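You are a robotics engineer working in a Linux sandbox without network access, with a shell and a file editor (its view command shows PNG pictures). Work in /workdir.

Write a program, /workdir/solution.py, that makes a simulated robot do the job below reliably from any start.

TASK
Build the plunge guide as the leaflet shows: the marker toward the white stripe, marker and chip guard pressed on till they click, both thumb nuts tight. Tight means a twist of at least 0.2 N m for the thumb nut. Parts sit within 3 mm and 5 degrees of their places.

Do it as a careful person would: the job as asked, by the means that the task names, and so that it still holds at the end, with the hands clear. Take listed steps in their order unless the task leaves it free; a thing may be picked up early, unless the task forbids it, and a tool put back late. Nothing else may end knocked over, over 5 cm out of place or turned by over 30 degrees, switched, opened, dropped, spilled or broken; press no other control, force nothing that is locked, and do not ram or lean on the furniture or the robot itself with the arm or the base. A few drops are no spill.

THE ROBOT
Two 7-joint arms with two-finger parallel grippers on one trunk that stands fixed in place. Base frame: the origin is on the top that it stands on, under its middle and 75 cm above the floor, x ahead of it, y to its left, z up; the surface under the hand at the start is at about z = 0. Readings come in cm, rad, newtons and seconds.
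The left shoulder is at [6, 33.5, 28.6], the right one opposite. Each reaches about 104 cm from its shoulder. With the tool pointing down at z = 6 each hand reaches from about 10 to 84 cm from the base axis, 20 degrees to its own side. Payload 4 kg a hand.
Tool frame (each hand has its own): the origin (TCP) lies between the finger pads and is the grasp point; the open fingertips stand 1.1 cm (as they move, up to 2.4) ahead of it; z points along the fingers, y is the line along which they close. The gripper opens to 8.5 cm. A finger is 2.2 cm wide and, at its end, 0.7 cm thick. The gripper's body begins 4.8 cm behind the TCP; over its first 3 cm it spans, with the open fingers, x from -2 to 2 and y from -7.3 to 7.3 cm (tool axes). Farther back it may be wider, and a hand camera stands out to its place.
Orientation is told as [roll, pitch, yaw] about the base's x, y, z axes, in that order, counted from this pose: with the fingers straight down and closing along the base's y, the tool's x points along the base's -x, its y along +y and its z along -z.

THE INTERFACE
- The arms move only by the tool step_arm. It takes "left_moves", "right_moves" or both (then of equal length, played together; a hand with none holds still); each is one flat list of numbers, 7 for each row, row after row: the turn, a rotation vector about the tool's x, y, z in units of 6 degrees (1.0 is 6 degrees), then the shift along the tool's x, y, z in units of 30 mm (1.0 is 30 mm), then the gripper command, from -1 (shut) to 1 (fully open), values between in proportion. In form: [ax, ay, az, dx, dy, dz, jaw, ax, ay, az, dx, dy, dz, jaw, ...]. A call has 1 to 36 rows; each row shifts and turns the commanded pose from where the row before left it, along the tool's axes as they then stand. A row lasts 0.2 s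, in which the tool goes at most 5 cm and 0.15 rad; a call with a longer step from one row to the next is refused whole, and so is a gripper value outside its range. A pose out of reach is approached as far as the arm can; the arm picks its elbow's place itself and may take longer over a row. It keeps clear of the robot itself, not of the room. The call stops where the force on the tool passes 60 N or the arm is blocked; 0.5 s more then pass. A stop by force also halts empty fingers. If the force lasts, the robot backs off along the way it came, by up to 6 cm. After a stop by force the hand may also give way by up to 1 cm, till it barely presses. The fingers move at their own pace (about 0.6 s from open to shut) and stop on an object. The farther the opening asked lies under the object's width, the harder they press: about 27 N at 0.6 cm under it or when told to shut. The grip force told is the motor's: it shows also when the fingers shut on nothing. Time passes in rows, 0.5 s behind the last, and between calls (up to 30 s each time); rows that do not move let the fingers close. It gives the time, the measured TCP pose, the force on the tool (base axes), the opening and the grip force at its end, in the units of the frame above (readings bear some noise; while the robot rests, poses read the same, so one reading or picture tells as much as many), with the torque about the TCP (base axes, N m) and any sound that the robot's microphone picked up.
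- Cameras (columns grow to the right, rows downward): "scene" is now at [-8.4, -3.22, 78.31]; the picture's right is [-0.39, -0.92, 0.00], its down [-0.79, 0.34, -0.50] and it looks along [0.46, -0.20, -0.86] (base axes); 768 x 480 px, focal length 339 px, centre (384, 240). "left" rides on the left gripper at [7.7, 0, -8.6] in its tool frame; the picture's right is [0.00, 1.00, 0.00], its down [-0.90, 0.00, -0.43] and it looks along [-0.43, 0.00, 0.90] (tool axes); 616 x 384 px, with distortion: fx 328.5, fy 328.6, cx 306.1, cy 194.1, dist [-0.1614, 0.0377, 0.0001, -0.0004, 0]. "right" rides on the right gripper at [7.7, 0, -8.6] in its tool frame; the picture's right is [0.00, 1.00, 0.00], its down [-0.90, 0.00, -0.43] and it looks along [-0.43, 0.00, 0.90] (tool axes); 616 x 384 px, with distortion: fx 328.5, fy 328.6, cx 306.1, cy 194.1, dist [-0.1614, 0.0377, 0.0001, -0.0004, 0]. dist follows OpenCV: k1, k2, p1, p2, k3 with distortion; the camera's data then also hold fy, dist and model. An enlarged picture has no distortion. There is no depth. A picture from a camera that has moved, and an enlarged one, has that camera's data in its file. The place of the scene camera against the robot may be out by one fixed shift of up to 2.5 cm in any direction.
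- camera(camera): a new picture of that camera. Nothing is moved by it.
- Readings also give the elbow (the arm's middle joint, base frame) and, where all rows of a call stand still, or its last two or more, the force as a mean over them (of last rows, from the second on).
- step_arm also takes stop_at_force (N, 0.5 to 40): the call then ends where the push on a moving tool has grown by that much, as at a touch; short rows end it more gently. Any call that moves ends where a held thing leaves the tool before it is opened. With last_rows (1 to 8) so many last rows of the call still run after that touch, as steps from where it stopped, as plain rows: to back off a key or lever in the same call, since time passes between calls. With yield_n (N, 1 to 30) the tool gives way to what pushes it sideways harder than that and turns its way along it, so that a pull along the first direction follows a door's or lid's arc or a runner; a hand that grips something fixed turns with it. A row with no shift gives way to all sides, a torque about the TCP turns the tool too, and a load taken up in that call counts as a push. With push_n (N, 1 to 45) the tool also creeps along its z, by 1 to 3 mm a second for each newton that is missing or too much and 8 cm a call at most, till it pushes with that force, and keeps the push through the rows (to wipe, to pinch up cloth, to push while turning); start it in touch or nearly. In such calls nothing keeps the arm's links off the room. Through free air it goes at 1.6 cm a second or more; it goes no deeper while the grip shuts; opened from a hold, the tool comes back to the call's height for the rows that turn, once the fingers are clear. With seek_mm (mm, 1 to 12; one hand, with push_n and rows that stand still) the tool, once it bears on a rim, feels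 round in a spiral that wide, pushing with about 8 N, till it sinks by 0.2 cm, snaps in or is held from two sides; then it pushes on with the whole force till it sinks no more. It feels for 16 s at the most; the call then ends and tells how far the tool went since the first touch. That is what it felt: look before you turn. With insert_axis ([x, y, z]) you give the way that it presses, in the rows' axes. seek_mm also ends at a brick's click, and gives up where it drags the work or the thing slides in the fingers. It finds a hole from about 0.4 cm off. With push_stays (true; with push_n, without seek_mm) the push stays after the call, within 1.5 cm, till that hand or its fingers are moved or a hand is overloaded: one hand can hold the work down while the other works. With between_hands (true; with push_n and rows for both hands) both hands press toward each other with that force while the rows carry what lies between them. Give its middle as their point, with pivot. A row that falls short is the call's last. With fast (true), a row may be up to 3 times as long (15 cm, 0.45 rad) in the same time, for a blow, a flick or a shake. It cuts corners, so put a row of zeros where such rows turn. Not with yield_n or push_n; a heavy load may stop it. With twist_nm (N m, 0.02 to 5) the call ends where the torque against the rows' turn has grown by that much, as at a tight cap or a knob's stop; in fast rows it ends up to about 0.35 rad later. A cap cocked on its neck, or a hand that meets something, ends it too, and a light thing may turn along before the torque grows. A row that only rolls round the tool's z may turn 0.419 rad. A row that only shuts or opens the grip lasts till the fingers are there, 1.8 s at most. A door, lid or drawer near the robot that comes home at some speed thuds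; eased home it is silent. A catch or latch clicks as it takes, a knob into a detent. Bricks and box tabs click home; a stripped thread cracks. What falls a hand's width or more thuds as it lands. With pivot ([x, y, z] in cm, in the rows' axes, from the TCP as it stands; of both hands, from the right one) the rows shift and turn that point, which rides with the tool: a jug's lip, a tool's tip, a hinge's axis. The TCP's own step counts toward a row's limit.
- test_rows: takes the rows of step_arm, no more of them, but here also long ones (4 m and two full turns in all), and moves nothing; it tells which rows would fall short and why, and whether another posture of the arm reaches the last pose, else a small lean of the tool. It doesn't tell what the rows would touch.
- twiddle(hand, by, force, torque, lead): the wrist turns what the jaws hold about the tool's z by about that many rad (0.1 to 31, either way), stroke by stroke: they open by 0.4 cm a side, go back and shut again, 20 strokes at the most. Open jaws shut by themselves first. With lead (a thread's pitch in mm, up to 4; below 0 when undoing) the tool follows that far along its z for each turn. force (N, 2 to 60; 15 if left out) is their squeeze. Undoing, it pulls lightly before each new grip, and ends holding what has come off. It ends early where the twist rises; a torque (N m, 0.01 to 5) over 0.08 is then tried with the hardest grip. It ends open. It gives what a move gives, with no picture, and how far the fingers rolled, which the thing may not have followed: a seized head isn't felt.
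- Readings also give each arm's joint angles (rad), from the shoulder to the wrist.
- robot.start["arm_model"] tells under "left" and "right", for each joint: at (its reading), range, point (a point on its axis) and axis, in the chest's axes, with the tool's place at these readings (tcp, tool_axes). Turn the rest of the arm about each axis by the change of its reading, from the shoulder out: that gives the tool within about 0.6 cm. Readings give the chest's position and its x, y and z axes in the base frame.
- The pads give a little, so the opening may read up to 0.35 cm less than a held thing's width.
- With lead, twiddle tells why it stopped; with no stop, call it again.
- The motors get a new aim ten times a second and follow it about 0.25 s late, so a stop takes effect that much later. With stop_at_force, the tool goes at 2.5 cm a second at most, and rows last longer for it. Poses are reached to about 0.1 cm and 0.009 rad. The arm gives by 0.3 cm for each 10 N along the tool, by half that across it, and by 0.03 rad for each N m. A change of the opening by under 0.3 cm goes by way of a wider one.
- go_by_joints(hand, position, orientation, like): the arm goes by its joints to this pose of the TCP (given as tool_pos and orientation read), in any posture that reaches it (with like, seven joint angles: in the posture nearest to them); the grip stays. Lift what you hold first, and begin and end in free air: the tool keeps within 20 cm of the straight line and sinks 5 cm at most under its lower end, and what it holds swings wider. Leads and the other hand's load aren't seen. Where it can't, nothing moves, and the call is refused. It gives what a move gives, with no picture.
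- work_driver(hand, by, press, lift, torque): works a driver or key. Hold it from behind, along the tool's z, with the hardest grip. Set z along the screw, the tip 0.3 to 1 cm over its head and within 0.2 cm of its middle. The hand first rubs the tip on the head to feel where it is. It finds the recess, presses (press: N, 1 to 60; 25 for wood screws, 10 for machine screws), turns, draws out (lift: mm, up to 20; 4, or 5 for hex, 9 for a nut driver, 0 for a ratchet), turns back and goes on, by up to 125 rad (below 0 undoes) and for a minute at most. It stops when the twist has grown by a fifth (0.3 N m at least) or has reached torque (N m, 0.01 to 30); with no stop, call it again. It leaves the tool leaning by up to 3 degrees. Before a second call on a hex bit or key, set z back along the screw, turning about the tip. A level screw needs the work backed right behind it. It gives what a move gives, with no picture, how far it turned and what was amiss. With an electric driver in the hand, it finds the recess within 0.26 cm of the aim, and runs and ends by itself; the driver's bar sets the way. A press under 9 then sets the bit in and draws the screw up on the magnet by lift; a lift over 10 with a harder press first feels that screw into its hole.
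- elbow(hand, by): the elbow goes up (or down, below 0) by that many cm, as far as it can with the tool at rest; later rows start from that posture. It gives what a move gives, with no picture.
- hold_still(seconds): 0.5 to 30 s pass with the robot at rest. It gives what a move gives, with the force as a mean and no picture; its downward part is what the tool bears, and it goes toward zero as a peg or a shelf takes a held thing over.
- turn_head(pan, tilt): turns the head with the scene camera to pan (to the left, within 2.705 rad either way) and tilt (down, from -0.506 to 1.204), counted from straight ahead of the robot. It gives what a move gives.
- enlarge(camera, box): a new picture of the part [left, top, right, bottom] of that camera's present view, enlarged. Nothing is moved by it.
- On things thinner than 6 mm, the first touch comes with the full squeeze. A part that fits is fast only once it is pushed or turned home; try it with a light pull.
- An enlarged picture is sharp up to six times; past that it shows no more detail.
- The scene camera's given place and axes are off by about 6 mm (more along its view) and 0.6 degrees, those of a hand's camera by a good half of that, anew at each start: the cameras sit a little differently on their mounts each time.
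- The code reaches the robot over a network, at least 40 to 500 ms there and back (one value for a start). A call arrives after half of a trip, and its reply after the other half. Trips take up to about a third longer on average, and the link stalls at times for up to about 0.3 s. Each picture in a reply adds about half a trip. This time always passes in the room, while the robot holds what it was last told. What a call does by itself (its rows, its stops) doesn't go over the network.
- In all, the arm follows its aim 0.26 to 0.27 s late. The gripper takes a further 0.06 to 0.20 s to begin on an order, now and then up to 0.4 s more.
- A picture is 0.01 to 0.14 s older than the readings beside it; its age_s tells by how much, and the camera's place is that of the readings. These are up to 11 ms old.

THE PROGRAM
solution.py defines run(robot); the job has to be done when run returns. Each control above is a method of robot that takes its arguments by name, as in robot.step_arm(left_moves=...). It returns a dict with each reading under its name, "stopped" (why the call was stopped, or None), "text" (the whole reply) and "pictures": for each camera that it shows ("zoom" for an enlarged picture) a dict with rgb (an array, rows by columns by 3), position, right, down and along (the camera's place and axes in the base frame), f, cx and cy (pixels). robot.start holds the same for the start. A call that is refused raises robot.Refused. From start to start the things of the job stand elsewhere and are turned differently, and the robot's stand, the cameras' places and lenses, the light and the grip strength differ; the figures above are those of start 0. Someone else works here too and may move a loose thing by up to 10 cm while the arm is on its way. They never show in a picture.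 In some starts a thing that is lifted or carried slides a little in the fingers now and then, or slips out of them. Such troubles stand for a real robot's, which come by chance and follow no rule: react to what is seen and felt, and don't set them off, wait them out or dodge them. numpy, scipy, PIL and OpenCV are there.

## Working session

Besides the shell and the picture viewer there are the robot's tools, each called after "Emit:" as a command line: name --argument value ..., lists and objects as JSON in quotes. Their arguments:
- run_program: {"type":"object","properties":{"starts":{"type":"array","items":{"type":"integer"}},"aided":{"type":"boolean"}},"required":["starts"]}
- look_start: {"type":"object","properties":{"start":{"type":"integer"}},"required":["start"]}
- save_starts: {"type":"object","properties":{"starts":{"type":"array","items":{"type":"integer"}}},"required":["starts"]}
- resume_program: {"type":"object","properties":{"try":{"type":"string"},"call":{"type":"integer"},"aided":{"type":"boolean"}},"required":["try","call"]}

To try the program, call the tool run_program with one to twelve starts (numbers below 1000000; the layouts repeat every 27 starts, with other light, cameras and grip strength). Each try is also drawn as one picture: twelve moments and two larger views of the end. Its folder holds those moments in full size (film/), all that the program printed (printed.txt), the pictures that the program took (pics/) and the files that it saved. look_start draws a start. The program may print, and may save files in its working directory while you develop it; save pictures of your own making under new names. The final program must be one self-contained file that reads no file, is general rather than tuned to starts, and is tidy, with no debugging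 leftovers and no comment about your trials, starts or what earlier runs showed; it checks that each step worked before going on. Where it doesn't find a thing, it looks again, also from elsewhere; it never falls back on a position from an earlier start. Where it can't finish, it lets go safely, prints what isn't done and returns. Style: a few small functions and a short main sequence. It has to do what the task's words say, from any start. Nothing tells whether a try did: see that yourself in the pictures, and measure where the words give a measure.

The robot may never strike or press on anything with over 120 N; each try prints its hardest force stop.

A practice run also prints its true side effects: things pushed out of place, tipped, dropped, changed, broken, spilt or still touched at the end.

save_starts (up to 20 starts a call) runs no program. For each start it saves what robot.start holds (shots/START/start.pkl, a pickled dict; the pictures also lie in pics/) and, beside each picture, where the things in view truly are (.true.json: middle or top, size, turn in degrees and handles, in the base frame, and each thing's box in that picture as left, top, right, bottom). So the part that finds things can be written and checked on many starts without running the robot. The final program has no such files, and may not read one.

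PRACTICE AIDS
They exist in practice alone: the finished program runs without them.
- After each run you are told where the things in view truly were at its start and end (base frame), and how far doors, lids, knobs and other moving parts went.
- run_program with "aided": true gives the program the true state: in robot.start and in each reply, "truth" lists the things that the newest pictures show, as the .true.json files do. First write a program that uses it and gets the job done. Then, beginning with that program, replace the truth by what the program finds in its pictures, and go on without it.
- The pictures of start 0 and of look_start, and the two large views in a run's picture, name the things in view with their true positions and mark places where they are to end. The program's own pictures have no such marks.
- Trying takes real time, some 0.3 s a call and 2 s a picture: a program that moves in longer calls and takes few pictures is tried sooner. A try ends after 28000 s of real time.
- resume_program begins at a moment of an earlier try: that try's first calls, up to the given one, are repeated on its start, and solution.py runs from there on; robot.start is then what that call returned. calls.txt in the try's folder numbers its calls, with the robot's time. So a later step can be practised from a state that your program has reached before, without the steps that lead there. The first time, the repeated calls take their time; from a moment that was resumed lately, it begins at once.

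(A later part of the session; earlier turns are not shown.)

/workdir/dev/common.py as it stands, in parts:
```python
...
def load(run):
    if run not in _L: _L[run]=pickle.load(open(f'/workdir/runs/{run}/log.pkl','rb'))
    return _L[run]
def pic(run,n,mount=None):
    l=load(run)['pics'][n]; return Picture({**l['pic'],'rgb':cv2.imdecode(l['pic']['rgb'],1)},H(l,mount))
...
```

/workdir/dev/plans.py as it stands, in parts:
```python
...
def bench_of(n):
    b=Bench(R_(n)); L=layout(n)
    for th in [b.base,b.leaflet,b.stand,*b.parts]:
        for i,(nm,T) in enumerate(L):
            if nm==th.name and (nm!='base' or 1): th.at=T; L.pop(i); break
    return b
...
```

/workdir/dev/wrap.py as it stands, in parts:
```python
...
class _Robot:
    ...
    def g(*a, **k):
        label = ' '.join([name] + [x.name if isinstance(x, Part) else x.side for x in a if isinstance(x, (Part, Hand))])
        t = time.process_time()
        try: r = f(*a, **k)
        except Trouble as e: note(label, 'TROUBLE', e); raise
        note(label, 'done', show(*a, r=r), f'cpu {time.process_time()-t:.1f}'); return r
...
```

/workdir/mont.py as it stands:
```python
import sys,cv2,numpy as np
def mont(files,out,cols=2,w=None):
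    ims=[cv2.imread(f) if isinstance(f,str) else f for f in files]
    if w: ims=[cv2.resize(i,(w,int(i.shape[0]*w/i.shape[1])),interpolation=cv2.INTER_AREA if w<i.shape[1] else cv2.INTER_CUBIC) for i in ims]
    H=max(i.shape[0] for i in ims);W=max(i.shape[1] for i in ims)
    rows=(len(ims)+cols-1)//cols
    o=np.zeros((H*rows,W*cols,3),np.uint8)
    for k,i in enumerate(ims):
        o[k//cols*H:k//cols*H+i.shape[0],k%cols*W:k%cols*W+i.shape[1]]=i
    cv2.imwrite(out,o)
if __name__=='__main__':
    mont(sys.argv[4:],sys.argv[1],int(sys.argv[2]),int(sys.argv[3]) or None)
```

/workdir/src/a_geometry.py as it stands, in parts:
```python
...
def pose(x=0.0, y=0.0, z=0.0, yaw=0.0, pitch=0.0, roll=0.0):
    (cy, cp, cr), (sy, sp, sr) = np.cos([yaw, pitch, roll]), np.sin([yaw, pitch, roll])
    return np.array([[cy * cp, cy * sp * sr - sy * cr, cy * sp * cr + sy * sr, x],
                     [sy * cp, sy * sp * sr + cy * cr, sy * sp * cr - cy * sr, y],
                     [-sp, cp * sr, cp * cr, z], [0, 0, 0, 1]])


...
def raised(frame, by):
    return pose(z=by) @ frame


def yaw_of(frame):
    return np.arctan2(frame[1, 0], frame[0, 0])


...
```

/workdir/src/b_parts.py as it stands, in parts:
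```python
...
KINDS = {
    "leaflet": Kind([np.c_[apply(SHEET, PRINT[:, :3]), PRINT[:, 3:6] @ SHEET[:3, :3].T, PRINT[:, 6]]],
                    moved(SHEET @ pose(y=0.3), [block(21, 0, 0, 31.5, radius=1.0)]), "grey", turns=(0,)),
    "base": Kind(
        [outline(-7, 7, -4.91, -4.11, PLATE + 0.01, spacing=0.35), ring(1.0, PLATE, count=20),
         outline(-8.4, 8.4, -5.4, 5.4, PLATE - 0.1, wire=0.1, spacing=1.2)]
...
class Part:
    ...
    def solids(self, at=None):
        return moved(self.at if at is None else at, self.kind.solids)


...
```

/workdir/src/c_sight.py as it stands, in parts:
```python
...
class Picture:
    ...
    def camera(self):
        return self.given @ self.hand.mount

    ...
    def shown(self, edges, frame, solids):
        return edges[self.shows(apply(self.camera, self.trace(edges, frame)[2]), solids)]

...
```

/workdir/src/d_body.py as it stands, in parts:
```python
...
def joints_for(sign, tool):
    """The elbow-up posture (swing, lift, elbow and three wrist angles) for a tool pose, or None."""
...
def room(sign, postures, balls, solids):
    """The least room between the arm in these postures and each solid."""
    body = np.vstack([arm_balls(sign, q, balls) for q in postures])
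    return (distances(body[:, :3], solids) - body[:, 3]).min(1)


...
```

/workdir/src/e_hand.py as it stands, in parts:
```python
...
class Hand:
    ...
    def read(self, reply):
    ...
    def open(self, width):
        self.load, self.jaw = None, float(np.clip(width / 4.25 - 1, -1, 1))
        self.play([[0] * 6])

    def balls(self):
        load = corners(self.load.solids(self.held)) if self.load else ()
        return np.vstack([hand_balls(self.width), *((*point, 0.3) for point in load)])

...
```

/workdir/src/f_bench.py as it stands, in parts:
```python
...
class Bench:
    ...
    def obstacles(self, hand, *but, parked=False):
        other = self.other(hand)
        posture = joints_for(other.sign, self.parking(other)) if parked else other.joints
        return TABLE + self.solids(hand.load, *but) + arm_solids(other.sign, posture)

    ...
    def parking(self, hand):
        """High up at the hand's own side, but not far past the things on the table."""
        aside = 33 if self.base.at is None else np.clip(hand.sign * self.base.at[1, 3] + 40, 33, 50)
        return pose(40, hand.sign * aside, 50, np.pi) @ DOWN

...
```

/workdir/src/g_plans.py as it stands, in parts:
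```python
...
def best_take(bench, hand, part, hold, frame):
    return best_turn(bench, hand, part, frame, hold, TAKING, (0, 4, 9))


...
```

```bash
cd /workdir; cat src/g_plans.py src/h_steps.py
```

```text
# ---------------------------------------------------------------- choosing a hold

SLIGHT, STEEP = (0, 0.17, -0.17, 0.35, -0.35), (0.52, -0.52, 0.7, -0.7, 0.87, -0.87, 1.05, -1.05)
TAKING, LEAVING = 1.6, 0.9      # how much wider than a part the fingers open


@dataclass
class Plan:
    """Which hand takes a part and how, and where on the table it sets it down if it can't fit it with that hold."""
    cost: float = np.inf
    hand: Hand = None
    hold: np.ndarray = None
    spot: np.ndarray = None


def grasp(kind, side, tilt):
    """The tool's pose in a part's frame."""
    height = kind.tips + 0.9 * np.cos(tilt) + 1.1 * abs(np.sin(tilt))
    return pose(z=height, yaw=side) @ DOWN @ pose(pitch=tilt) @ pose(z=0.9 - tip_reach(kind.width))


def best_turn(bench, hand, part, frame, hold, opening, heights):
    """Of the turns in which a part looks the same at a place, the easiest for a hand, and its strain."""
    solids, balls = bench.obstacles(hand, part, parked=True), hand_balls(part.kind.width + opening)
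    frames = [frame @ pose(yaw=turn) for turn in part.kind.turns or np.arange(24) * np.pi / 12]
    costs = [strain(hand.sign, [raised(frame @ hold, height) for height in heights], balls, solids) for frame in frames]
    return min(costs), frames[np.argmin(costs)]


def best_take(bench, hand, part, hold, frame):
    return best_turn(bench, hand, part, frame, hold, TAKING, (0, 4, 9))


def best_put(bench, hand, part, hold):
    seat = bench.base.at @ pose(*part.seat)
    options = [(*best_turn(bench, hand, part, seat, hold, LEAVING, (drop, drop + 4, part.entry + 4)), drop)
               for drop in part.drops]
    return min(options, key=lambda option: option[0] + option[2])


def best_plan(bench, part, start, tilts, spot=None):
    best = Plan()
    for tilt, hand, side in product(tilts, bench.hands, (0, np.pi) if part.kind.turns else (0,)):
        hold, cost = grasp(part.kind, side, tilt), 8 * abs(tilt)
        if cost < best.cost:
            cost += best_take(bench, hand, part, hold, start)[0]
        if cost < best.cost:
            cost += (best_put(bench, hand, part, hold) if spot is None else best_take(bench, hand, part, hold, spot))[0]
        if cost < best.cost:
            best = Plan(cost, hand, hold, spot)
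    return best


def free_spots(bench, part):
    """Poses on the table with much room round them, the best first."""
    x, y = bench.base.at[:2, 3]
    spots = poses(np.arange(16, x + 24, 2), np.arange(y - 32, y + 33, 2), np.arange(8) * np.pi / 4 if part.kind.turns else (0,))
    points = apply(spots, corners(part.kind.solids[:2])[::3])
    gaps = distances(points.reshape(-1, 3), bench.solids(part)).min(0).reshape(len(spots), -1).min(1)
    merit = np.where(gaps > 2, np.minimum(gaps, 7) - 0.05 * norm(spots[:, :2, 3] - (30, 0), axis=1), -np.inf)
    while merit.max() > -np.inf:
        spot = spots[merit.argmax()]
        yield spot
        merit[norm(spots[:, :2, 3] - spot[:2, 3], axis=1) + 4 * norm(spots[:, :2, 0] - spot[:2, 0], axis=1) < 7] = -np.inf


def plan(bench, part):
    """A nearly upright hold if there is one; else a stop on the table for a new hold; else a steep one."""
    slight, steep = ((0,), ()) if part.name == "thumb nut" else (SLIGHT, STEEP)
    best = best_plan(bench, part, part.at, slight)
    for spot in islice(free_spots(bench, part), 12) if best.cost == np.inf and part is not bench.spindle else ():
        if best.cost == np.inf and best_plan(bench, part, spot, slight).cost < np.inf:
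            best = best_plan(bench, part, part.at, SLIGHT + STEEP, spot)
    if best.cost == np.inf:
        best = best_plan(bench, part, part.at, steep)
    if best.cost == np.inf:
        raise Trouble(f"no hand can take the {part.name} to its place")
    return best
# ---------------------------------------------------------------- handling a part

def see_load(hand, picture, guess):
    """Fits the load, which the fingers leave free to slide and to tip in one plane."""
    part = hand.load
    return fit(picture, part.kind.edges, guess, (0.2, 0.05, 0.2, 0.005, 0.05, 0.005), part.solids(guess), about=part.kind.tips + 0.9)


def take(bench, hand, part, hold):
    kind, frame = part.kind, best_take(bench, hand, part, hold, part.at)[1]
    hand.open(kind.width + TAKING)
    bench.go(hand, raised(frame @ hold, 8))
    bench.confirm(hand, part, frame)
    frame, part.at = part.at, None
    hand.move(raised(frame @ hold, kind.height - kind.tips + 1.5))
    if not hand.feel(frame @ hold, 6, step=0.5):
        raise Trouble(f"the fingers met something by the {part.name}")
    hand.move(frame @ hold)
    hand.open(0)
    if abs(hand.width - kind.width) > 0.3:
        raise Trouble(f"the fingers missed the {part.name}")
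    picture = hand.look_at(part.solids(frame), 1.0)
    part.at, share = locate(picture, part, frame, 0.5, bench.solids())
    if share < FAIR:
        part.at = None
        raise Trouble(f"the {part.name} isn't well in the fingers")
    hand.load, hand.held = part, inv(hand.at) @ part.at
    hand.seen = inv(hand.at) @ see_load(hand, picture, part.at)[0]
    hand.move(raised(hand.at, 8), step=2)


def review_hold(hand):
    """Sees whether the load has slid or tipped in the fingers since the grasp."""
    part, before = hand.load, hand.at @ hand.seen
    picture, pivot = hand.look_at(part.solids(), 1.0), pose(z=part.kind.tips + 0.9)
    slides = np.array([pose(x, 0, z, pitch=pitch) for x in np.linspace(-0.5, 0.5, 11)
                       for z in np.linspace(-0.9, 0.5, 15) for pitch in np.linspace(-0.2, 0.2, 11)])
    slid = align(picture, part.kind.edges, before, before @ pivot @ slides @ inv(pivot), 0.05, part.solids())
    same, slid = see_load(hand, picture, before), see_load(hand, picture, slid)
    frame, share = slid if slid[1] > same[1] + 0.05 else same
    shifts = picture.pixels(apply(frame, part.kind.body)) - picture.pixels(apply(before, part.kind.body))
    if share > FAIR and norm(shifts, axis=1).max() > 0.06 * picture.scale(frame[:3, 3]):
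        hand.held, hand.seen = hand.held @ inv(before) @ frame, inv(hand.at) @ frame
        part.at = hand.at @ hand.held


def carry(hand, frame, height, force, step=0.25):
    """Moves the load slowly to a height over a pose; tells whether it got there without meeting this force."""
    return hand.feel(raised(frame, height) @ inv(hand.held), force, step)


def let_go(hand):
    hand.open(hand.width + LEAVING)
    hand.move(raised(hand.at, 3), step=1)
    hand.move(raised(hand.at, max(5, 22 - hand.at[2, 3])))


def set_down(bench, hand, spot):
    part = hand.load
    spot = best_take(bench, hand, part, inv(hand.held), spot)[1]
    bench.go(hand, raised(spot, 3) @ inv(hand.held))
    review_hold(hand)
    carry(hand, spot, 0.6, 4, step=0.5)
    carry(hand, spot, -0.5, 4, step=0.15)
    let_go(hand)
    part.at = spot


def bring(bench, hand):
    """Brings the load to just over its way in. Gives its place and how high over that it is to be let go."""
    part = hand.load
    _, seat, drop = best_put(bench, hand, part, inv(hand.held))
    above, within = raised(seat, part.entry + 3) @ inv(hand.held), inv(bench.base.at) @ seat
    bench.face(hand, bench.base, raised(above, max(26 - above[2, 3], 0)))
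    bench.confirm(hand, bench.base, bench.base.at, 0.4)
    seat = bench.base.at @ within
    bench.go(hand, raised(seat, part.entry + 3) @ inv(hand.held))
    review_hold(hand)
    for height in (1.0, 0.4):
        carry(hand, seat, part.entry + height, 6, step=0.5)
    return seat, drop


def lower(hand, seat, drop):
    """Lowers the load to a height over its place, feeling for the way in if it catches."""
    part = hand.load
    stages = ((part.entry - 3, 0.25), (drop + 0.6, 0.5)) if part.entry > 4 else ()
    for height, step in (*stages, (drop - 0.2, 0.2)):
        if not carry(hand, seat, height, 10, step):
            break
    if (part.at - seat)[2, 3] > drop + 0.4:
        hand.press(12, seek_mm=3)
    return (part.at - seat)[2, 3] < drop + 0.4


def click_on(hand, seat, drop):
    hand.clicked = False
    carry(hand, seat, drop - 0.2, 10, step=0.2)
    for force in (8, 14, 20):
        if not hand.clicked:
            hand.press(force)
    return hand.clicked


def screw_on(hand, seat, drop):
    carry(hand, seat, drop + 0.3, 3, step=0.15)
    hand.load = None
    for _ in range(6):
        reply = hand.read(hand.robot.twiddle(hand=hand.side, by=31, lead=1.25, torque=0.3))
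        if reply["stopped"]:
            break
    return "torque asked for" in (reply["stopped"] or "")


FITTING = {"chip guard": click_on, "marker": click_on, "thumb nut": screw_on}


def put(bench, hand):
    part = hand.load
    for _ in range(3):
        seat, drop = bring(bench, hand)
        if FITTING.get(part.name, lower)(hand, seat, drop):
            let_go(hand)
            return inspect(bench, hand, part, seat)
        if not hand.load:
            break
        hand.move(raised(seat, part.entry + 3) @ inv(hand.held), step=1)
    raise Trouble(f"the {part.name} doesn't go home")


def inspect(bench, hand, part, seat):
    """Looks whether a part sits in its place; from then on it counts as a piece of the base."""
    part.at, within = seat, inv(bench.base.at) @ seat
    bench.face(hand, part, hand.at)
    frame, share = fit(hand.look_at(part.solids()), part.kind.edges, seat, (0.05, 0.05, 0.3, 0, 0, 0), bench.solids(), 0.3)
    part.at = None
    if share < FAIR or apart(frame, seat) > 0.45:
        raise Trouble(f"the {part.name} isn't seen in its place")
    bench.base.kind.solids, part.done = bench.base.kind.solids + part.solids(within), True


def install(bench, part):
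    for _ in range(6):
        try:
            if bench.base.at is None:
                bench.find_base()
            bench.find_parts()
            if part.at is None:
                raise Trouble(f"the {part.name} wasn't found")
            way = plan(bench, part)
            bench.park(bench.other(way.hand))
            take(bench, way.hand, part, way.hold)
            if way.spot is None:
                return put(bench, way.hand)
            set_down(bench, way.hand, way.spot)
        except Trouble as trouble:
            print(trouble)
            if any(hand.load for hand in bench.hands) or "place" in str(trouble) or "found" in str(trouble):
                raise
            for hand in bench.hands:
                if hand.at[2, 3] < 20:
                    hand.open(max(hand.width, part.kind.width) + 1)
                    hand.move(raised(hand.at, 10), step=2)
    raise Trouble(f"the {part.name} isn't in place")


def run(robot):
    bench = Bench(robot)
    bench.survey()
    for part in bench.parts:
        install(bench, part)
    for hand in bench.hands:
        bench.park(hand)
```

```bash
cd /workdir; cat dev/wrap.py dev/quick.py dev/common.py dev/odd.py dev/sf.py dev/plans.py dev/ed.py lg.sh; ls runs; ls runs/012_start3 runs/012_start3/pics | head -40
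```

```text
# ======== development wrapper
import pickle, time, traceback, sys
_log = open('log.txt', 'w'); _D = dict(pics=[], fits=[], calls=[]); _truth = {}; _t0 = time.time(); _now = [0, 0]
np.set_printoptions(precision=3, suppress=True, linewidth=200)
def note(*a): print(f'[{_now[0]} {_now[1]:.0f}s]', *a, file=_log, flush=True)
_NM = {'plunge guide base':'base','green spring':'spring','guide carriage':'carriage','flanged bearing':'bearing','drill spindle':'spindle','guide bridge':'bridge','tracking marker':'marker','spindle stand':'stand'}
class _Robot:
    def __init__(s, r): s.r = r; s.start = r.start; s.Refused = r.Refused
    def __getattr__(s, name):
        def call(**kw):
            _now[0] += 1
            try: r = getattr(s.r, name)(**kw)
            except s.Refused as e: note('REFUSED', name, e); _now[0] -= 1; raise
            _now[1] = r.get('time_s', _now[1])
            if r.get('pictures'): _truth['now'] = r.get('truth')
            _D['calls'].append((name, {k: (len(v) // 7 if k.endswith('moves') else v) for k, v in kw.items()}, {k: v for k, v in r.items() if k != 'pictures'}))
            odd = [l for l in r['text'].split('\n') if not l.startswith(('left_', 'right_', 'time_s', 'chest', 'head pan', 'left joints', 'right joints', 'truth'))]
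            if name not in ('camera', 'enlarge') and (r.get('stopped') or odd): note('  >', name, ' | '.join(odd).replace('the force on the tool changed by as much as was asked', 'F')[:400])
            return r
        return call
_init = Picture.__init__
def _pinit(s, data, hand):
    _init(s, data, hand); s.n = len(_D['pics']); s.truth = _truth.get('now')
    _D['pics'].append(dict(pic={**data, 'rgb': cv2.imencode('.png', data['rgb'])[1]}, side=hand.side, at=hand.at, width=hand.width, mount=hand.mount, truth=s.truth, call=_now[0]))
Picture.__init__ = _pinit
_fit = fit
def fit(picture, edges, guess, spread, solids, *a, **k):
    pictures = [picture]; T, share = _fit(picture, edges, guess, spread, solids, *a, **k)
    name = next((n for n, kind in KINDS.items() if kind.edges is edges), '?'); err = ''
    c = [t for t in pictures[0].truth or [] if _NM.get(t['name'], t['name']) == name]
    if c:
        mid = apply(T, np.array((0, -1.6 * (name == 'carriage'), {"spring": 2.75}.get(name, KINDS[name].height / 2))))
        t = min(c, key=lambda t: norm(t['centre'] - mid)); err = f"true-off {(mid - t['centre']).round(2)} tilt {t['tilt']}"
        if KINDS[name].turns: err += f" yaw {(np.degrees(yaw_of(T)) - t['yaw'] + 180) % 360 - 180:.1f}"
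    d = inv(guess) @ T
    note(f"  fit#{len(_D['fits'])} {name} {pictures[0].hand.side[0]} {share:.2f} at {T[:3,3].round(2)} d {d[:3,3].round(2)} {np.degrees(turn_between(guess,T)).round(1)}", err)
    _D['fits'].append(dict(name=name, pics=[p.n for p in pictures], mount=pictures[0].hand.mount, guess=guess, spread=spread, solids=solids, a=a, k=k, T=T, share=share))
    return T, share
def _traced(owner, name, show=lambda *a, r=None: ''):
    f = owner[name] if isinstance(owner, dict) else getattr(owner, name)
    def g(*a, **k):
        label = ' '.join([name] + [x.name if isinstance(x, Part) else x.side for x in a if isinstance(x, (Part, Hand))])
        t = time.process_time()
        try: r = f(*a, **k)
        except Trouble as e: note(label, 'TROUBLE', e); raise
        note(label, 'done', show(*a, r=r), f'cpu {time.process_time()-t:.1f}'); return r
    owner.__setitem__(name, g) if isinstance(owner, dict) else setattr(owner, name, g)
_traced(Bench, 'calibrate', lambda b, h, r: (h.mount[:3, 3].round(2), turn_between(pose(), h.mount).round(4)))
_traced(Bench, 'find_parts')
for _n in ('take', 'put', 'set_down'): _traced(globals(), _n, lambda b, h, *a, r: f'w {h.width} q {h.joints.round(1)}')
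for _n in ('lower', 'click_on', 'screw_on'): _traced(globals(), _n, lambda h, seat, *a, r: f'{r} off {(h.at @ h.held - seat)[:3, 3].round(2)} {a}')
_traced(Hand, 'press', lambda h, f, *a, r: f'{f} z {h.at[2, 3]:.2f}')
_traced(globals(), 'plan', lambda *a, r: f'{r.hand.side} {np.degrees(np.arccos(-r.hold[2, 2])):.0f} cost {r.cost:.1f} via {r.spot if r.spot is None else r.spot[:3, 3]}')
FITTING.update({k: globals()[v.__name__] for k, v in FITTING.items()})
_review = review_hold
def review_hold(h):
    old = h.held; _review(h)
    if h.held is not old: note('SLID', (inv(old) @ h.held)[:3, 3].round(2), np.degrees(turn_between(old, h.held)).round(1))
_run = run
def run(robot):
    try: _run(_Robot(robot))
    except Exception: note(traceback.format_exc()); print(traceback.format_exc()[-300:])
    finally: note('END real', round(time.time() - _t0), 'cpu', round(time.process_time())); pickle.dump(_D, open('log.pkl', 'wb'))


def _short(hand, seat, drop):
    carry(hand, seat, drop + 0.3, 3, step=0.15); hand.load = None
    hand.read(hand.robot.twiddle(hand=hand.side, by=4, lead=1.25, torque=0.3)); seat[2, 3] += 0.8
    return True
FITTING["thumb nut"] = _short
import sys,time,pickle,glob,os,json
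sys.path.insert(0,'/workdir'); sys.path.insert(0,'/workdir/dev')
from mont import mont
for f in sorted(glob.glob('/workdir/src/*.py')): exec(compile(open(f).read().replace('self.edges = np.vstack','self.groups = self.edges; self.edges = np.vstack'),f,'exec'))
NM={'plunge guide base':'base','green spring':'spring','guide carriage':'carriage','flanged bearing':'bearing','drill spindle':'spindle','guide bridge':'bridge','tracking marker':'marker','spindle stand':'stand'}
def tpose(t):
    n=NM.get(t['name'],t['name']); T=pose(*t['centre'][:2],t['foot_top_z'][0],np.radians(t['yaw']))
    return n,(T@pose(y=1.6) if n=='carriage' else T)
def world(L):
    d={}
    for l in L:
        for t in l['truth'] or []: d[(t['name'],tuple(np.round(t['centre'])))]=t
    return [tpose(t) for t in d.values()]
def bgr(rgb): return cv2.cvtColor(rgb,cv2.COLOR_RGB2BGR)
np.set_printoptions(precision=3,suppress=True,linewidth=160)
class H:
    def __init__(s,l,mount=None): s.at=l['at']; s.width=l['width']; s.mount=l['mount'] if mount is None else mount; s.side=l['side']
_L={}
def load(run):
    if run not in _L: _L[run]=pickle.load(open(f'/workdir/runs/{run}/log.pkl','rb'))
    return _L[run]
def pic(run,n,mount=None):
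    l=load(run)['pics'][n]; return Picture({**l['pic'],'rgb':cv2.imdecode(l['pic']['rgb'],1)},H(l,mount))
def overlay(p,edges=None,T=None,solids=None,k=1.,label="",guess=None):
    im=cv2.resize(bgr(np.clip(255*(p.rgb/255)**.7,0,255).astype('u1')),None,fx=k,fy=k,interpolation=cv2.INTER_CUBIC)
    if edges is not None:
        e=p.shown(edges,T if guess is None else guess,solids)
        for u in p.trace(e,T)[0]: cv2.circle(im,tuple(int(v) for v in np.round(((u+.5)*k-.5)*8)),9,(0,255,255) ,-1,cv2.LINE_AA,3)
    cv2.putText(im,label,(4,16),0,.55,(255,0,255),2); return im
def showfit(run,i,k=1.,refit=False):
    f=load(run)['fits'][i]; p=pic(run,f['pics'][0],f['mount']); e=KINDS[f['name']].edges; T,sh=f['T'],f['share']
    if refit: T,sh=fit(p,e,f['guess'],f['spread'],f['solids'],*f['a'],**f['k'])
    return overlay(p,e,T,f['solids'],k,f"{run[-3:]}#{i} {f['name']} {sh:.2f}",f["guess"])
import sys,re,glob
# odd.py RUNPREFIX [starts]: unusual lines
for d in sorted(glob.glob(f'/workdir/runs/{sys.argv[1]}_start*'),key=lambda d:int(d.split('start')[-1])):
    if sys.argv[2:] and d.split('start')[-1] not in sys.argv[2:]: continue
    print('==',d.split('/')[-1]); cal=0; last=None; n=0
    for l in open(d+'/log.txt'):
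        l=re.sub(r'\s+',' ',l.replace('np.float64','')).strip(); l=re.sub(r' cpu [\d.]+$|; the commanded.*','',l); l=re.sub(r'^\[(\d+) \d+s\]',r'\1',l)
        if 'plan ' in l: cal=1
        m=re.search(r'fit#\d+ (.*?) [lr] ([\d.]+) .*?(?:true-off \[(.*?)\]|$)',l); show=False
        if m:
            off=max(map(abs,map(float,m[3].split()))) if m[3] else 0
            show=cal and (float(m[2])<.68 or off>.3); l=re.sub(r' at \[.*?\]| \[[-\d. ]*\](?= true)','',l)
        elif re.search('TROUBLE|SLID|REFUSED|press|False|limit|END|NOTE',l): show=True
        elif 'heard' in l and 'snap' not in l: show=True
        elif '> ' in l and 'stopped' in l and not l.endswith('F') and 'torque asked' not in l: show=True
        elif 'lower' in l and max(map(abs,map(float,re.search(r'off \[(.*?)\]',l)[1].split()[:2])))>.13: show=True
        if show:
            n+=1
            if n<=int(__import__('os').environ.get('N',14)): print('  ',l[:170])
exec(open('/workdir/dev/common.py').read())
ims=[]; re='-r' in sys.argv
for a in sys.argv[1:]:
    if a[0]=='-': continue
    if '_' in a: run=a
    elif a[0]=='p': ims.append(overlay(pic(run,int(a[1:])),label=a))
    else: ims.append(showfit(run,int(a),refit=re))
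mont(ims,'/tmp/a.png',3 if len(ims)>4 else 2)
exec(open('/workdir/dev/common.py').read())
import json
class R_:
    def __init__(s,n): s.start=pickle.load(open(f'/workdir/shots/{n}/start.pkl','rb'))
def layout(n):
    d={}
    for c in('scene','left','right'):
        for t in json.load(open(f'/workdir/shots/{n}/pics/000_{c}.true.json'))['things']: d[(t['name'],tuple(np.round(t['centre'])))]=t
    for r in glob.glob('/workdir/runs/*/log.pkl'):
        k=os.path.basename(os.path.dirname(r))
        if k[:3]=='008' and int(k.split('start')[1])%27==n:
            for l in load(k):
                for t in l['truth'] or []: d[(t['name'],tuple(np.round(t['centre'])))]=t
    return [tpose(t) for t in d.values()]
def bench_of(n):
    b=Bench(R_(n)); L=layout(n)
    for th in [b.base,b.leaflet,b.stand,*b.parts]:
        for i,(nm,T) in enumerate(L):
            if nm==th.name and (nm!='base' or 1): th.at=T; L.pop(i); break
    return b
if __name__=='__main__':
  for n in map(int,sys.argv[1:]):
    b=bench_of(n); out=[]
    for p in b.parts:
        if p.at is None: out.append(p.name[:4]+':?')
        else:
            try:
                w=plan(b,p); o=f"{p.name[:4]}:{w.hand.side[0]}{np.degrees(np.arccos(-w.hold[2,2])):.0f}"
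                if w.spot is not None: p.at=w.spot; w=plan(b,p); o+=f">{p.at[0,3]:.0f},{p.at[1,3]:.0f}>{w.hand.side[0]}{np.degrees(np.arccos(-w.hold[2,2])):.0f}"
                out.append(o+f"({w.cost:.1f})")
            except Trouble: out.append(p.name[:4]+':NONE')
        b.base.kind.solids=b.base.kind.solids+p.solids(pose(*p.seat)); p.at=None
    print(n,b.base.at[:2,3],*out)
def sub(f,*pairs):
    f='/workdir/'+f; s=open(f).read()
    for a,b in zip(pairs[::2],pairs[1::2]):
        assert a in s,(f,a); s=s.replace(a,b)
    open(f,'w').write(s)
def between(f,a,b,new):
    f='/workdir/'+f; s=open(f).read(); i=s.index(a); j=s.index(b,i+1) if b else len(s); open(f,'w').write(s[:i]+new+s[j:])
#!/bin/sh
# lg.sh run_start [from-pattern]
sed -n "/${2:-find_parts}/,\$p" /workdir/runs/$1/log.txt | grep -v '^  File\|^    \|^$' | grep -v '^\(left\|right\)[_ ]\|^chest\|^head\|^time_s\|^truth' | sed 's/np.float64//g; s/; the commanded pose now lies.*//; s/  */ /g' | cut -c1-${3:-190}
001_start0
004_start1
005_start1
006_start1
007_start1
007_start28
008_start0
008_start1
008_start10
008_start11
008_start2
008_start3
008_start4
008_start5
008_start6
008_start7
008_start8
008_start9
009_start12
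009_start5
010_start12
010_start5
011_start12
011_start2
012_start0
012_start1
012_start10
012_start13
012_start2
012_start3
012_start4
012_start5
012_start6
012_start7
012_start8
012_start9
runs/012_start3:
calls.txt
film
film.png
log.pkl
log.txt
pics
printed.txt
solution.py

runs/012_start3/pics:
000_left.json
000_left.png
000_right.json
000_right.png
000_scene.json
000_scene.png
008_right.json
008_right.png
010_left.json
010_left.png
011_zoom.json
011_zoom.png
015_zoom.json
015_zoom.png
017_zoom.json
017_zoom.png
020_zoom.json
020_zoom.png
025_zoom.json
025_zoom.png
028_zoom.json
028_zoom.png
030_zoom.json
030_zoom.png
035_left.json
035_left.png
038_right.json
038_right.png
039_zoom.json
```

View /workdir/start0/pics/000_scene.png

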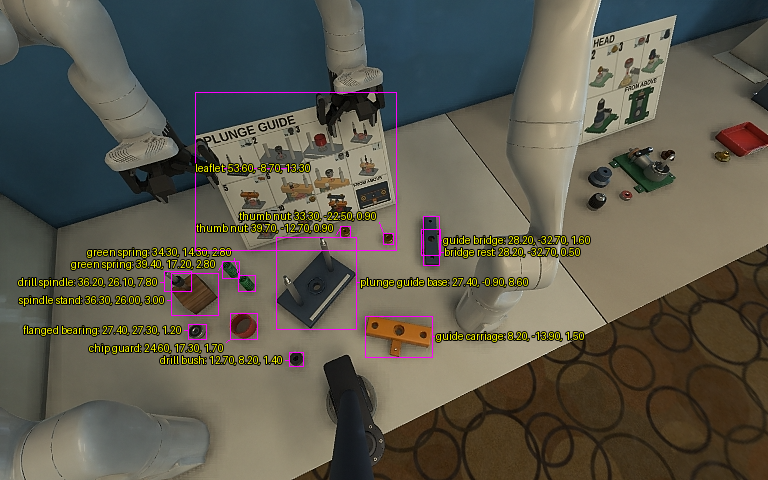

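```bash
cd /workdir; N=12 python3 dev/odd.py 012 3 10 5 6 7 8; tail -5 runs/012_start3/printed.txt; ./lg.sh 012_start3 'plan spring' | head -30
```

```text
== 012_start3
   77 SLID [-0.02 0.03 0.03] [ 0.1 0.9 -0. ]
   94 take right spring TROUBLE the spring slipped out
   101 fit#41 spring l 0.51 d [0.01 0. 0. ] true-off [2.14 0.08 1.55] tilt 90
   102 fit#42 spring l 0.56 d [0.04 0.03 0. ] true-off [-0.56 0.48 1.55] tilt 90
   103 fit#43 spring r 0.27 d [-0.02 -0.02 0. ] true-off [-2.18 -0.25 -0.05] tilt 0
   104 fit#44 spring r 0.33 d [ 0.03 -0.01 0. ] true-off [-0.62 -1.98 1.55] tilt 90
   108 fit#45 spring r 0.42 d [-0.06 -0.03 0. ] true-off [-1. 1.29 1.55] tilt 90
   108 take right spring TROUBLE the spring isn't where it was
   115 fit#46 spring l 0.57 d [0.04 0.05 0. ] true-off [-0.56 0.5 1.55] tilt 90
   116 fit#47 spring l 0.53 d [-0.05 -0.05 0. ] true-off [ 2.02 -0.12 1.55] tilt 90
   117 fit#48 spring r 0.36 d [-0. -0.05 0. ] true-off [-0.66 -2.4 1.55] tilt 90
   118 fit#49 spring r 0.28 d [ 0.01 -0.12 0. ] true-off [-2.2 -0.26 -0.05] tilt 0
== 012_start5
   77 SLID [ 0.05 -0.03 0.02] [-0. 0.1 0. ]
   96 set_down left TROUBLE the left arm has no free way
   96 END real 263
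== 012_start6
   72 SLID [ 0.06 -0.01 0.01] [-0. -0.2 -0. ]
   91 set_down left TROUBLE the left arm has no free way
   91 END real 242
== 012_start7
   17 calibrate left TROUBLE the left arm has no free way
   17 END real 78
== 012_start8
   72 fit#33 chip guard r 0.25 d [-0.04 -0.03 0. ] true-off [0.01 0.08 0. ] tilt 0
   72 take right chip guard TROUBLE the chip guard isn't well in the fingers
   90 fit#36 chip guard r 0.17 d [-0.06 -0.03 0. ] true-off [0.09 0.08 0. ] tilt 0
   90 take right chip guard TROUBLE the chip guard isn't well in the fingers
   110 fit#39 chip guard r 0.23 d [-0.05 -0.01 0. ] true-off [0.04 0.08 0. ] tilt 0
   110 take right chip guard TROUBLE the chip guard isn't well in the fingers
   128 fit#42 chip guard r 0.23 d [0.02 0.04 0. ] true-off [ 0.03 -0.06 0. ] tilt 0
   128 take right chip guard TROUBLE the chip guard isn't well in the fingers
   146 fit#45 chip guard r 0.29 d [0.08 0.03 0. ] true-off [ 0.02 -0.08 0. ] tilt 0
   146 take right chip guard TROUBLE the chip guard isn't well in the fingers
   163 take right chip guard TROUBLE the fingers missed the chip guard
   165 END real 337
== 012_start10
   96 fit#43 spring r 0.97 d [-0.11 0.01 0.07] true-off [0.05 0.14 0.35] tilt 0
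   96 SLID [-0.11 0.01 0.37] [ 0. -1.5 0. ]
   101 lower right done True off [0.08 0.16 4.69] (4.8,)
   147 SLID [ 0.03 -0.02 0. ] [ 0. -0.1 -0. ]
   170 SLID [ 0.04 -0.07 0. ] [ 0.1 -0.1 0. ]
   194 SLID [0.07 0.06 0.08] [ 0. -0. 0.]
   218 fit#77 spindle l 0.69 d [-0.33 -0.06 -0.04] true-off [ 0. -0.09 0.36] tilt 1
   218 SLID [-0.14 -0.06 -0.3 ] [-0.1 0. 0. ]
   241 SLID [-0.05 -0.09 0.02] [-0. 0.2 -0.1]
   285 > go_by_joints heard: thud | stopped (right hand): the held thing left the tool
   285 put right TROUBLE the thumb nut slipped out
   290 fit#97 thumb nut l 0.55 d [-0.03 0.04 0. ] true-off [ 0.32 -0.26 -0.5 ] tilt 90
    ~~~~~~~^^^^^^^^^^^^^
  File "solution.py", line 1036, in install
    raise Trouble(f"the {part.name} isn't in place")
<run_path>.Trouble: the spring isn't in place

[85 158s] plan spring done right 0 cost 1.3 via None cpu 0.1
[88 161s] fit#38 spring r 0.96 at [22.44 21.99 0. ] d [ 0.06 -0.01 0. ] [0. 0. 0.] true-off [-0.06 -0.01 -0.05] tilt 0
[93 166s] fit#39 spring r 0.90 at [22.37 22.02 0. ] d [ 0.05 -0.02 0. ] [0. 0. 0.] true-off [-0.03 0.02 -0.05] tilt 0
[93 166s] fit#40 spring r 0.90 at [22.38 22.02 -0. ] d [-0. 0.01 -0. ] [0.1 0.1 0. ] true-off [-0.03 0.02 -0.05] tilt 0
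[94 168s] take right spring TROUBLE the spring slipped out
[101 176s] fit#41 spring l 0.51 at [30.34 20.98 0. ] d [0.01 0. 0. ] [0. 0. 0.] true-off [2.14 0.08 1.55] tilt 90
[102 176s] fit#42 spring l 0.56 at [27.64 21.38 0. ] d [0.04 0.03 0. ] [0. 0. 0.] true-off [-0.56 0.48 1.55] tilt 90
[103 176s] fit#43 spring r 0.27 at [30.92 18.15 0. ] d [-0.02 -0.02 0. ] [0. 0. 0.] true-off [-2.18 -0.25 -0.05] tilt 0
[104 176s] fit#44 spring r 0.33 at [27.58 18.92 0. ] d [ 0.03 -0.01 0. ] [0. 0. 0.] true-off [-0.62 -1.98 1.55] tilt 90
[104 176s] find_parts done cpu 1.0
[104 176s] plan spring done right 0 cost 1.3 via None cpu 0.2
[108 185s] fit#45 spring r 0.42 at [27.2 22.19 0. ] d [-0.06 -0.03 0. ] [0. 0. 0.] true-off [-1. 1.29 1.55] tilt 90
[108 185s] take right spring TROUBLE the spring isn't where it was
[115 194s] fit#46 spring l 0.57 at [27.64 21.4 0. ] d [0.04 0.05 0. ] [0. 0. 0.] true-off [-0.56 0.5 1.55] tilt 90
[116 194s] fit#47 spring l 0.53 at [30.22 20.78 0. ] d [-0.05 -0.05 0. ] [0. 0. 0.] true-off [ 2.02 -0.12 1.55] tilt 90
[117 194s] fit#48 spring r 0.36 at [27.54 18.5 0. ] d [-0. -0.05 0. ] [0. 0. 0.] true-off [-0.66 -2.4 1.55] tilt 90
[118 194s] fit#49 spring r 0.28 at [30.9 18.14 0. ] d [ 0.01 -0.12 0. ] [0. 0. 0.] true-off [-2.2 -0.26 -0.05] tilt 0
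[118 194s] find_parts done cpu 1.0
[118 194s] plan spring done right 0 cost 1.3 via None cpu 0.2
[122 202s] fit#50 spring r 0.41 at [28.02 21.75 0. ] d [0.01 0.06 0. ] [0. 0. 0.] true-off [-0.18 0.85 1.55] tilt 90
[122 202s] take right spring TROUBLE the spring isn't where it was
[129 212s] fit#51 spring l 0.51 at [30.35 20.98 0. ] d [0.03 0.01 0. ] [0. 0. 0.] true-off [2.15 0.08 1.55] tilt 90
[130 212s] fit#52 spring l 0.57 at [27.64 21.39 0. ] d [0.04 0.03 0. ] [0. 0. 0.] true-off [-0.56 0.49 1.55] tilt 90
[131 212s] fit#53 spring r 0.36 at [27.56 18.57 0. ] d [0.01 0.02 0. ] [0. 0. 0.] true-off [-0.64 -2.33 1.55] tilt 90
[132 212s] fit#54 spring r 0.27 at [30.91 18.19 0. ] d [-0.04 -0.07 0. ] [0. 0. 0.] true-off [-2.19 -0.21 -0.05] tilt 0
[132 212s] find_parts done cpu 0.9
[132 212s] plan spring done right 0 cost 1.3 via None cpu 0.1
[136 220s] fit#55 spring r 0.41 at [28.02 21.78 0. ] d [-0.03 0.04 0. ] [0. 0. 0.] true-off [-0.18 0.88 1.55] tilt 90
[136 220s] take right spring TROUBLE the spring isn't where it was
[143 230s] fit#56 spring l 0.48 at [30.36 21. 0. ] d [0.02 0.03 0. ] [0. 0. 0.] true-off [2.16 0.1 1.55] tilt 90
```

```bash
cd /workdir; cat > /tmp/t.py <<'E'
exec(open('/workdir/dev/common.py').read())
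run='012_start8'; f=load(run)['fits'][33]; p=pic(run,f['pics'][0],f['mount'])
e=KINDS['chip guard'].edges
print(p.camera[:3,3], f['guess'][:3,3], len(p.shown(e,f['guess'],f['solids'])),len(e))
for i,s in enumerate(f['solids']):
    n=len(p.shown(e,f['guess'],[s])); 
    if n<len(p.shown(e,f['guess'],[])): print(i,s[0][:3,3],s[1],n)
print(len(p.shown(e,f['guess'],[])))
E
python3 /tmp/t.py; ./lg.sh 012_start5 'plan chip' | head; ./lg.sh 012_start6 'plan chip' | head;  cat runs/012_start7/log.txt | cut -c1-200 | head -20
```

```text
[ 8.257 22.548 12.196] [ 8.641 14.943  0.   ] 14 144
5 [ 6. 33. 25.] [0. 0. 9. 6.] 14
36 [ 8.641 14.943  1.7  ] [0.   0.   1.7  2.45] 112
144
[85 183s] plan chip guard done left 10 cost 2.0 via [ 44. -13.995 0. ] cpu 0.7
[90 195s] fit#40 chip guard l 0.98 at [26.56 41.14 0. ] d [-0. 0.01 0. ] [0. 0. 0.] true-off [ 0.06 -0.06 0. ] tilt 0
[95 202s] fit#41 chip guard l 0.95 at [26.65 41.14 0. ] d [0. 0. 0.] [0. 0. 0.] true-off [ 0.05 -0.06 0. ] tilt 0
[95 202s] fit#42 chip guard l 0.96 at [26.69 41.17 0.03] d [-0.05 0. 0.03] [ 0.1 0.5 -0. ] true-off [ 0.07 -0.04 0.03] tilt 0
[96 205s] take left chip guard done w 4.91 q [ 0.4 0.3 0. 2.3 -0.1 0.7 -0.2] cpu 0.5
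[96 205s] set_down left TROUBLE the left arm has no free way
[96 205s] Traceback (most recent call last):
<run_path>.Trouble: the left arm has no free way
[96 205s] END real 263 cpu 31
[80 158s] plan chip guard done left 10 cost 2.0 via [ 48. -10.165 0. ] cpu 0.6
[85 170s] fit#37 chip guard l 0.96 at [24.83 44.94 0. ] d [-0.03 -0.01 0. ] [0. 0. 0.] true-off [-0.07 0.04 0. ] tilt 0
[90 176s] fit#38 chip guard l 0.99 at [24.8 44.97 0. ] d [-0. 0.02 0. ] [0. 0. 0.] true-off [0. 0.07 0. ] tilt 0
[90 176s] fit#39 chip guard l 0.98 at [24.82 44.99 0.02] d [-0.02 -0. 0.02] [-0. 0.1 0. ] true-off [0.02 0.09 0.02] tilt 0
[91 178s] take left chip guard done w 4.92 q [ 0.6 0.3 0. 2.3 -0.1 0.7 -0.1] cpu 0.5
[91 178s] set_down left TROUBLE the left arm has no free way
[91 178s] Traceback (most recent call last):
<run_path>.Trouble: the left arm has no free way
[91 178s] END real 242 cpu 30
[1 2s]   > step_arm left hand out of reach, approached as far as the arm can: row 4 (row 4: joint 6 at its end (1 is at the shoulder); short by 0.9 cm and 0.035 rad)
[9 25s]   fit#0 base l 0.85 at [ 23.12 -10.97  -0.41] d [-0.05  0.02  0.08] [ 0.1 -0.2  0. ] true-off [ 0.02 -0.13 -0.41] tilt 0 yaw -0.1
[17 46s]   fit#1 base l 0.89 at [ 23.09 -10.81  -0.52] d [0.01 0.07 0.08] [ 0.1 -0.2 -0.1] true-off [-0.02  0.02 -0.52] tilt 0 yaw -0.1
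[17 46s]   fit#2 base l 0.92 at [ 23.15 -10.78  -0.51] d [-0.04 -0.02  0.09] [ 0.  -0.1 -0. ] true-off [ 0.05  0.03 -0.51] tilt 0 yaw -0.1
[17 46s]   fit#3 base l 0.84 at [ 23.4  -10.82  -0.49] d [0.03 0.02 0.07] [-0.1 -0.1  0.2] true-off [ 0.32 -0.   -0.49] tilt 0 yaw 0.1
[17 46s]   fit#4 base l 0.89 at [ 23.11 -10.84   0.01] d [ 0.02 -0.01  0.01] [ 0.  -0.1 -0.1] true-off [ 0.01 -0.03  0.01] tilt 0 yaw -0.4
[17 46s]   fit#5 base l 0.92 at [ 23.14 -10.82   0.02] d [-0.01  0.01  0.02] [ 0.1  0.  -0.1] true-off [ 0.02 -0.02  0.02] tilt 0 yaw -0.4
[17 46s]   fit#6 base l 0.84 at [ 23.11 -10.82  -0.03] d [ 0.   -0.01 -0.03] [-0.1 -0.1  0.2] true-off [ 0.03 -0.02 -0.03] tilt 0 yaw -0.2
[17 46s] calibrate left TROUBLE the left arm has no free way
[17 46s] Traceback (most recent call last):
  File "solution.py", line 1108, in run
    try: _run(_Robot(robot))
         ~~~~^^^^^^^^^^^^^^^
  File "solution.py", line 1041, in run
    bench.survey()
    ~~~~~~~~~~~~^^
  File "solution.py", line 790, in survey
    self.calibrate(hand)
    ~~~~~~~~~~~~~~^^^^^^
  File "solution.py", line 1091, in g
```

```bash
cd /workdir; cat > /tmp/t.py <<'E'
__name__='x'
exec(open('/workdir/dev/plans.py').read())
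for n,spot in ((5,(44,-13.995)),(6,(48,-10.165))):
    b=bench_of(n); b.parts[0].at=None; g=b.parts[1]; print(b.base.at[:3,3], b.leaflet.at[:3,3], np.degrees(yaw_of(b.leaflet.at)))
    last=load(f'012_start{n}')['calls'][-1][2]
    for h in b.hands: h.read(last)
    h=b.hands[0]; h.load=g; h.held=inv(h.at)@raised(g.at,8)
    sp=best_take(b,h,g,inv(h.held),pose(*spot))[1]; goal=raised(sp,3)@inv(h.held); solids=b.obstacles(h); balls=h.balls()
    print(b.hands[1].at[:3,3], goal[:3,3], joints_for(1,goal))
    for height in np.arange(min(h.at[2,3],goal[2,3]),56,3):
        start,end=(raised(f,max(height-f[2,3],0)) for f in (h.at,goal))
        first,lastq=joints_for(1,start),joints_for(1,end)
        if lastq is None: print(height,'no'); continue
        r=room(1,np.linspace(first if first is not None else h.joints,lastq,25),balls,solids); i=r.argmin(); print(round(height),r.min().round(1),solids[i][0][:3,3],solids[i][1])
E
python3 /tmp/t.py
```

```text
[26.5 18.1  0. ] [50.5 14.9  0. ] -103.0
[ 40.01 -33.01  49.99] [ 44.098 -14.116   6.51 ] [-0.892  1.064  0.     0.899  0.002  1.349 -0.   ]
7 -5.5 [49.368 15.161 13.27 ] [21.    0.   15.75  1.  ]
10 -5.2 [49.368 15.161 13.27 ] [21.    0.   15.75  1.  ]
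13 -4.5 [49.368 15.161 13.27 ] [21.    0.   15.75  1.  ]
16 -3.0 [49.368 15.161 13.27 ] [21.    0.   15.75  1.  ]
19 -2.2 [49.368 15.161 13.27 ] [21.    0.   15.75  1.  ]
22 -1.8 [49.368 15.161 13.27 ] [21.    0.   15.75  1.  ]
25 -1.3 [49.368 15.161 13.27 ] [21.    0.   15.75  1.  ]
28 -0.5 [49.368 15.161 13.27 ] [21.    0.   15.75  1.  ]
30.509999999999998 no
33.51 no
36.51 no
39.51 no
42.51 no
45.51 no
48.51 no
51.51 no
54.51 no
[26.  19.8  0. ] [51.7 19.3  0. ] -100.0
[ 39.98 -33.05  49.99] [ 48.229 -10.139   6.54 ] [-0.788  1.055  0.     0.916 -0.016  1.338 -0.066]
7 -5.3 [50.556 19.502 13.27 ] [21.    0.   15.75  1.  ]
10 -5.5 [50.556 19.502 13.27 ] [21.    0.   15.75  1.  ]
13 -5.1 [50.556 19.502 13.27 ] [21.    0.   15.75  1.  ]
16 -3.1 [50.556 19.502 13.27 ] [21.    0.   15.75  1.  ]
19 -2.3 [50.556 19.502 13.27 ] [21.    0.   15.75  1.  ]
22 -2.1 [50.556 19.502 13.27 ] [21.    0.   15.75  1.  ]
25 -1.3 [50.556 19.502 13.27 ] [21.    0.   15.75  1.  ]
28 -1.2 [50.556 19.502 13.27 ] [21.    0.   15.75  1.  ]
30.53999999999999 no
33.53999999999999 no
36.53999999999999 no
39.53999999999999 no
42.539999999999985 no
45.539999999999985 no
48.539999999999985 no
51.539999999999985 no
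54.539999999999985 no
```

```bash
cd /workdir; cat > /tmp/t.py <<'E'
__name__='x'
exec(open('/workdir/dev/plans.py').read())
n=7
b=bench_of(n); print(b.base.at[:3,3], b.leaflet.at[:3,3], np.degrees(yaw_of(b.leaflet.at)))
for p in b.parts+[b.stand]: p.at=None
last=load(f'012_start{n}')['calls'][-1][2]
for h in b.hands: h.read(last)
h=b.hands[0]; goal=b.parking(h); solids=b.obstacles(h); balls=h.balls()
print(h.at, h.joints, b.hands[1].at[:3,3], goal[:3,3], joints_for(1,goal), joints_for(1,h.at))
for height in np.arange(min(h.at[2,3],goal[2,3]),56,3):
    start,end=(raised(f,max(height-f[2,3],0)) for f in (h.at,goal))
    first,lastq=joints_for(1,start),joints_for(1,end)
    if lastq is None: print(height,'no'); continue
    r=room(1,np.linspace(first if first is not None else h.joints,lastq,25),balls,solids); i=r.argmin(); print(round(height),first is None,r.min().round(1),solids[i][0][:3,3],solids[i][1])
E
python3 /tmp/t.py
```

```text
[ 23.1 -10.8   0. ] [ 51.6 -14.8   0. ] -96.00000000000001Traceback (most recent call last):
  File "/tmp/t.py", line 7, in <module>
    for h in b.hands: h.read(last)
                      ~~~~~~^^^^^^
  File "/workdir/src/e_hand.py", line 18, in read
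    self.at = pose(*reading["tool_pos"], *reading["orientation"][::-1]) @ DOWN
                    ~~~~~~~^^^^^^^^^^^^
KeyError: 'tool_pos'
```

```bash
cd /workdir; sed -i "s/last=load(f'012_start{n}')\['calls'\]\[-1\]\[2\]/last=[c[2] for c in load(f'012_start{n}')['calls'] if 'left_tool_pos' in c[2]][-1]/" /tmp/t.py; python3 /tmp/t.py
```

```text
[ 23.1 -10.8   0. ] [ 51.6 -14.8   0. ] -96.00000000000001
[[ -0.948  -0.205   0.245  18.01 ]
 [ -0.198   0.979   0.051 -12.09 ]
 [ -0.25    0.     -0.968  29.32 ]
 [  0.      0.      0.      1.   ]] [-1.44   0.405 -0.052  1.422  0.278  1.354  1.382] [ 30.99 -21.99  41.97] [40. 33. 50.] [0.    0.104 0.    1.125 0.    1.912 0.   ] [-1.476  0.403  0.     1.426  0.258  1.349  1.398]
29 False -2.1 [ 29.598 -22.145  49.567] [ 0.     0.     7.737 10.   ]
32 False -2.4 [ 29.598 -22.145  49.567] [ 0.     0.     7.737 10.   ]
35 False -2.6 [ 29.598 -22.145  49.567] [ 0.     0.     7.737 10.   ]
38 False -2.7 [ 29.598 -22.145  49.567] [ 0.     0.     7.737 10.   ]
41 False -2.9 [ 29.598 -22.145  49.567] [ 0.     0.     7.737 10.   ]
44 False -3.2 [ 29.598 -22.145  49.567] [ 0.     0.     7.737 10.   ]
47 False -3.2 [ 29.598 -22.145  49.567] [ 0.     0.     7.737 10.   ]
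50 True -2.3 [ 29.598 -22.145  49.567] [ 0.     0.     7.737 10.   ]
53.32 no
```

```bash
cd /workdir; cat > /tmp/t.py <<'E'
exec(open('/workdir/dev/common.py').read())
for run,a,b in (('012_start3',91,95),('012_start10',279,286)):
    for i,(n,k,r) in list(enumerate(load(run)['calls']))[a-1:b]:
        print(i+1,n,{x:y for x,y in k.items() if x!='like'},r.get('time_s'),r.get('right_tool_pos'),r.get('right_grip_width'),r.get('stopped'))
t=load('012_start10')['pics'][-1]['truth']
for x in t:
    if 'nut' in x['name'] or 'base' in x['name']: print(x)
E
python3 /tmp/t.py; tail -c 1500 runs/012_start10/printed.txt
```

```text
91 step_arm {'right_moves': 1} 164.6 [22.41, 22.09, 6.57] 3.87 None
92 step_arm {'right_moves': 1} 165.8 [22.43, 22.08, 6.58] 2.3 None
93 enlarge {'camera': 'right', 'box': [177, 155, 431, 313]} None None None None
94 step_arm {'right_moves': 5} 167.6 [22.49, 22.09, 14.55] 1.72 None
95 step_arm {'right_moves': 1} 168.8 [22.5, 22.1, 14.55] 3.29 None
279 step_arm {'right_moves': 6, 'stop_at_force': 6} 518.5 [40.22, -9.46, 2.8] 4.36 None
280 step_arm {'right_moves': 1} 519.5 [40.22, -9.52, 2.87] 4.36 None
281 step_arm {'right_moves': 1} 521.4 [40.21, -9.52, 2.84] 2.6 None
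282 enlarge {'camera': 'right', 'box': [195, 197, 401, 325]} None None None None
283 step_arm {'right_moves': 5} 523.6 [40.25, -9.49, 10.81] 2.6 None
284 step_arm {'right_moves': 2} 525.3 [40.2, -9.54, 16.89] 2.6 None
285 go_by_joints {'hand': 'right', 'position': [15.588021536417918, 10.497003891082167, 26.0], 'orientation': [0.004000000000000448, 0.006999999999999895, -1.5851087411992095]} 527.5 [27.78, 4.8, 22.12] 0.0 stopped (right hand): the held thing left the tool; the commanded pose is now the measured one
286 go_by_joints {'hand': 'right', 'position': [33.52712828988578, -14.174663511298764, 42.0], 'orientation': [0.0, 0.19999999999999996, 3.141592653589793]} 531.7 [33.57, -14.23, 42.04] 0.0 None
{'name': 'plunge guide base', 'centre': [24.5, 7.9, 8.6], 'size': [17.0, 11.0, 17.2], 'yaw': -91.0, 'tilt': 0, 'foot_top_z': [0.0, 17.2]}
{'name': 'thumb nut', 'centre': [24.5, 13.4, 17.8], 'size': [2.7, 2.7, 1.8], 'yaw': 54.0, 'tilt': 0, 'foot_top_z': [16.9, 18.7]}
{'name': 'thumb nut', 'centre': [31.6, 14.5, 1.3], 'size': [2.7, 2.7, 1.8], 'yaw': 0.0, 'tilt': 90, 'foot_top_z': [-0.6, 3.2]}
the thumb nut slipped out
the fingers missed the thumb nut
the fingers missed the thumb nut
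the fingers missed the thumb nut
the fingers missed the thumb nut
the fingers missed the thumb nut
n run
    try: _run(_Robot(robot))
         ~~~~^^^^^^^^^^^^^^^
  File "solution.py", line 1043, in run
    install(bench, part)
    ~~~~~~~^^^^^^^^^^^^^
  File "solution.py", line 1036, in install
    raise Trouble(f"the {part.name} isn't in place")
<run_path>.Trouble: the thumb nut isn't in place
```

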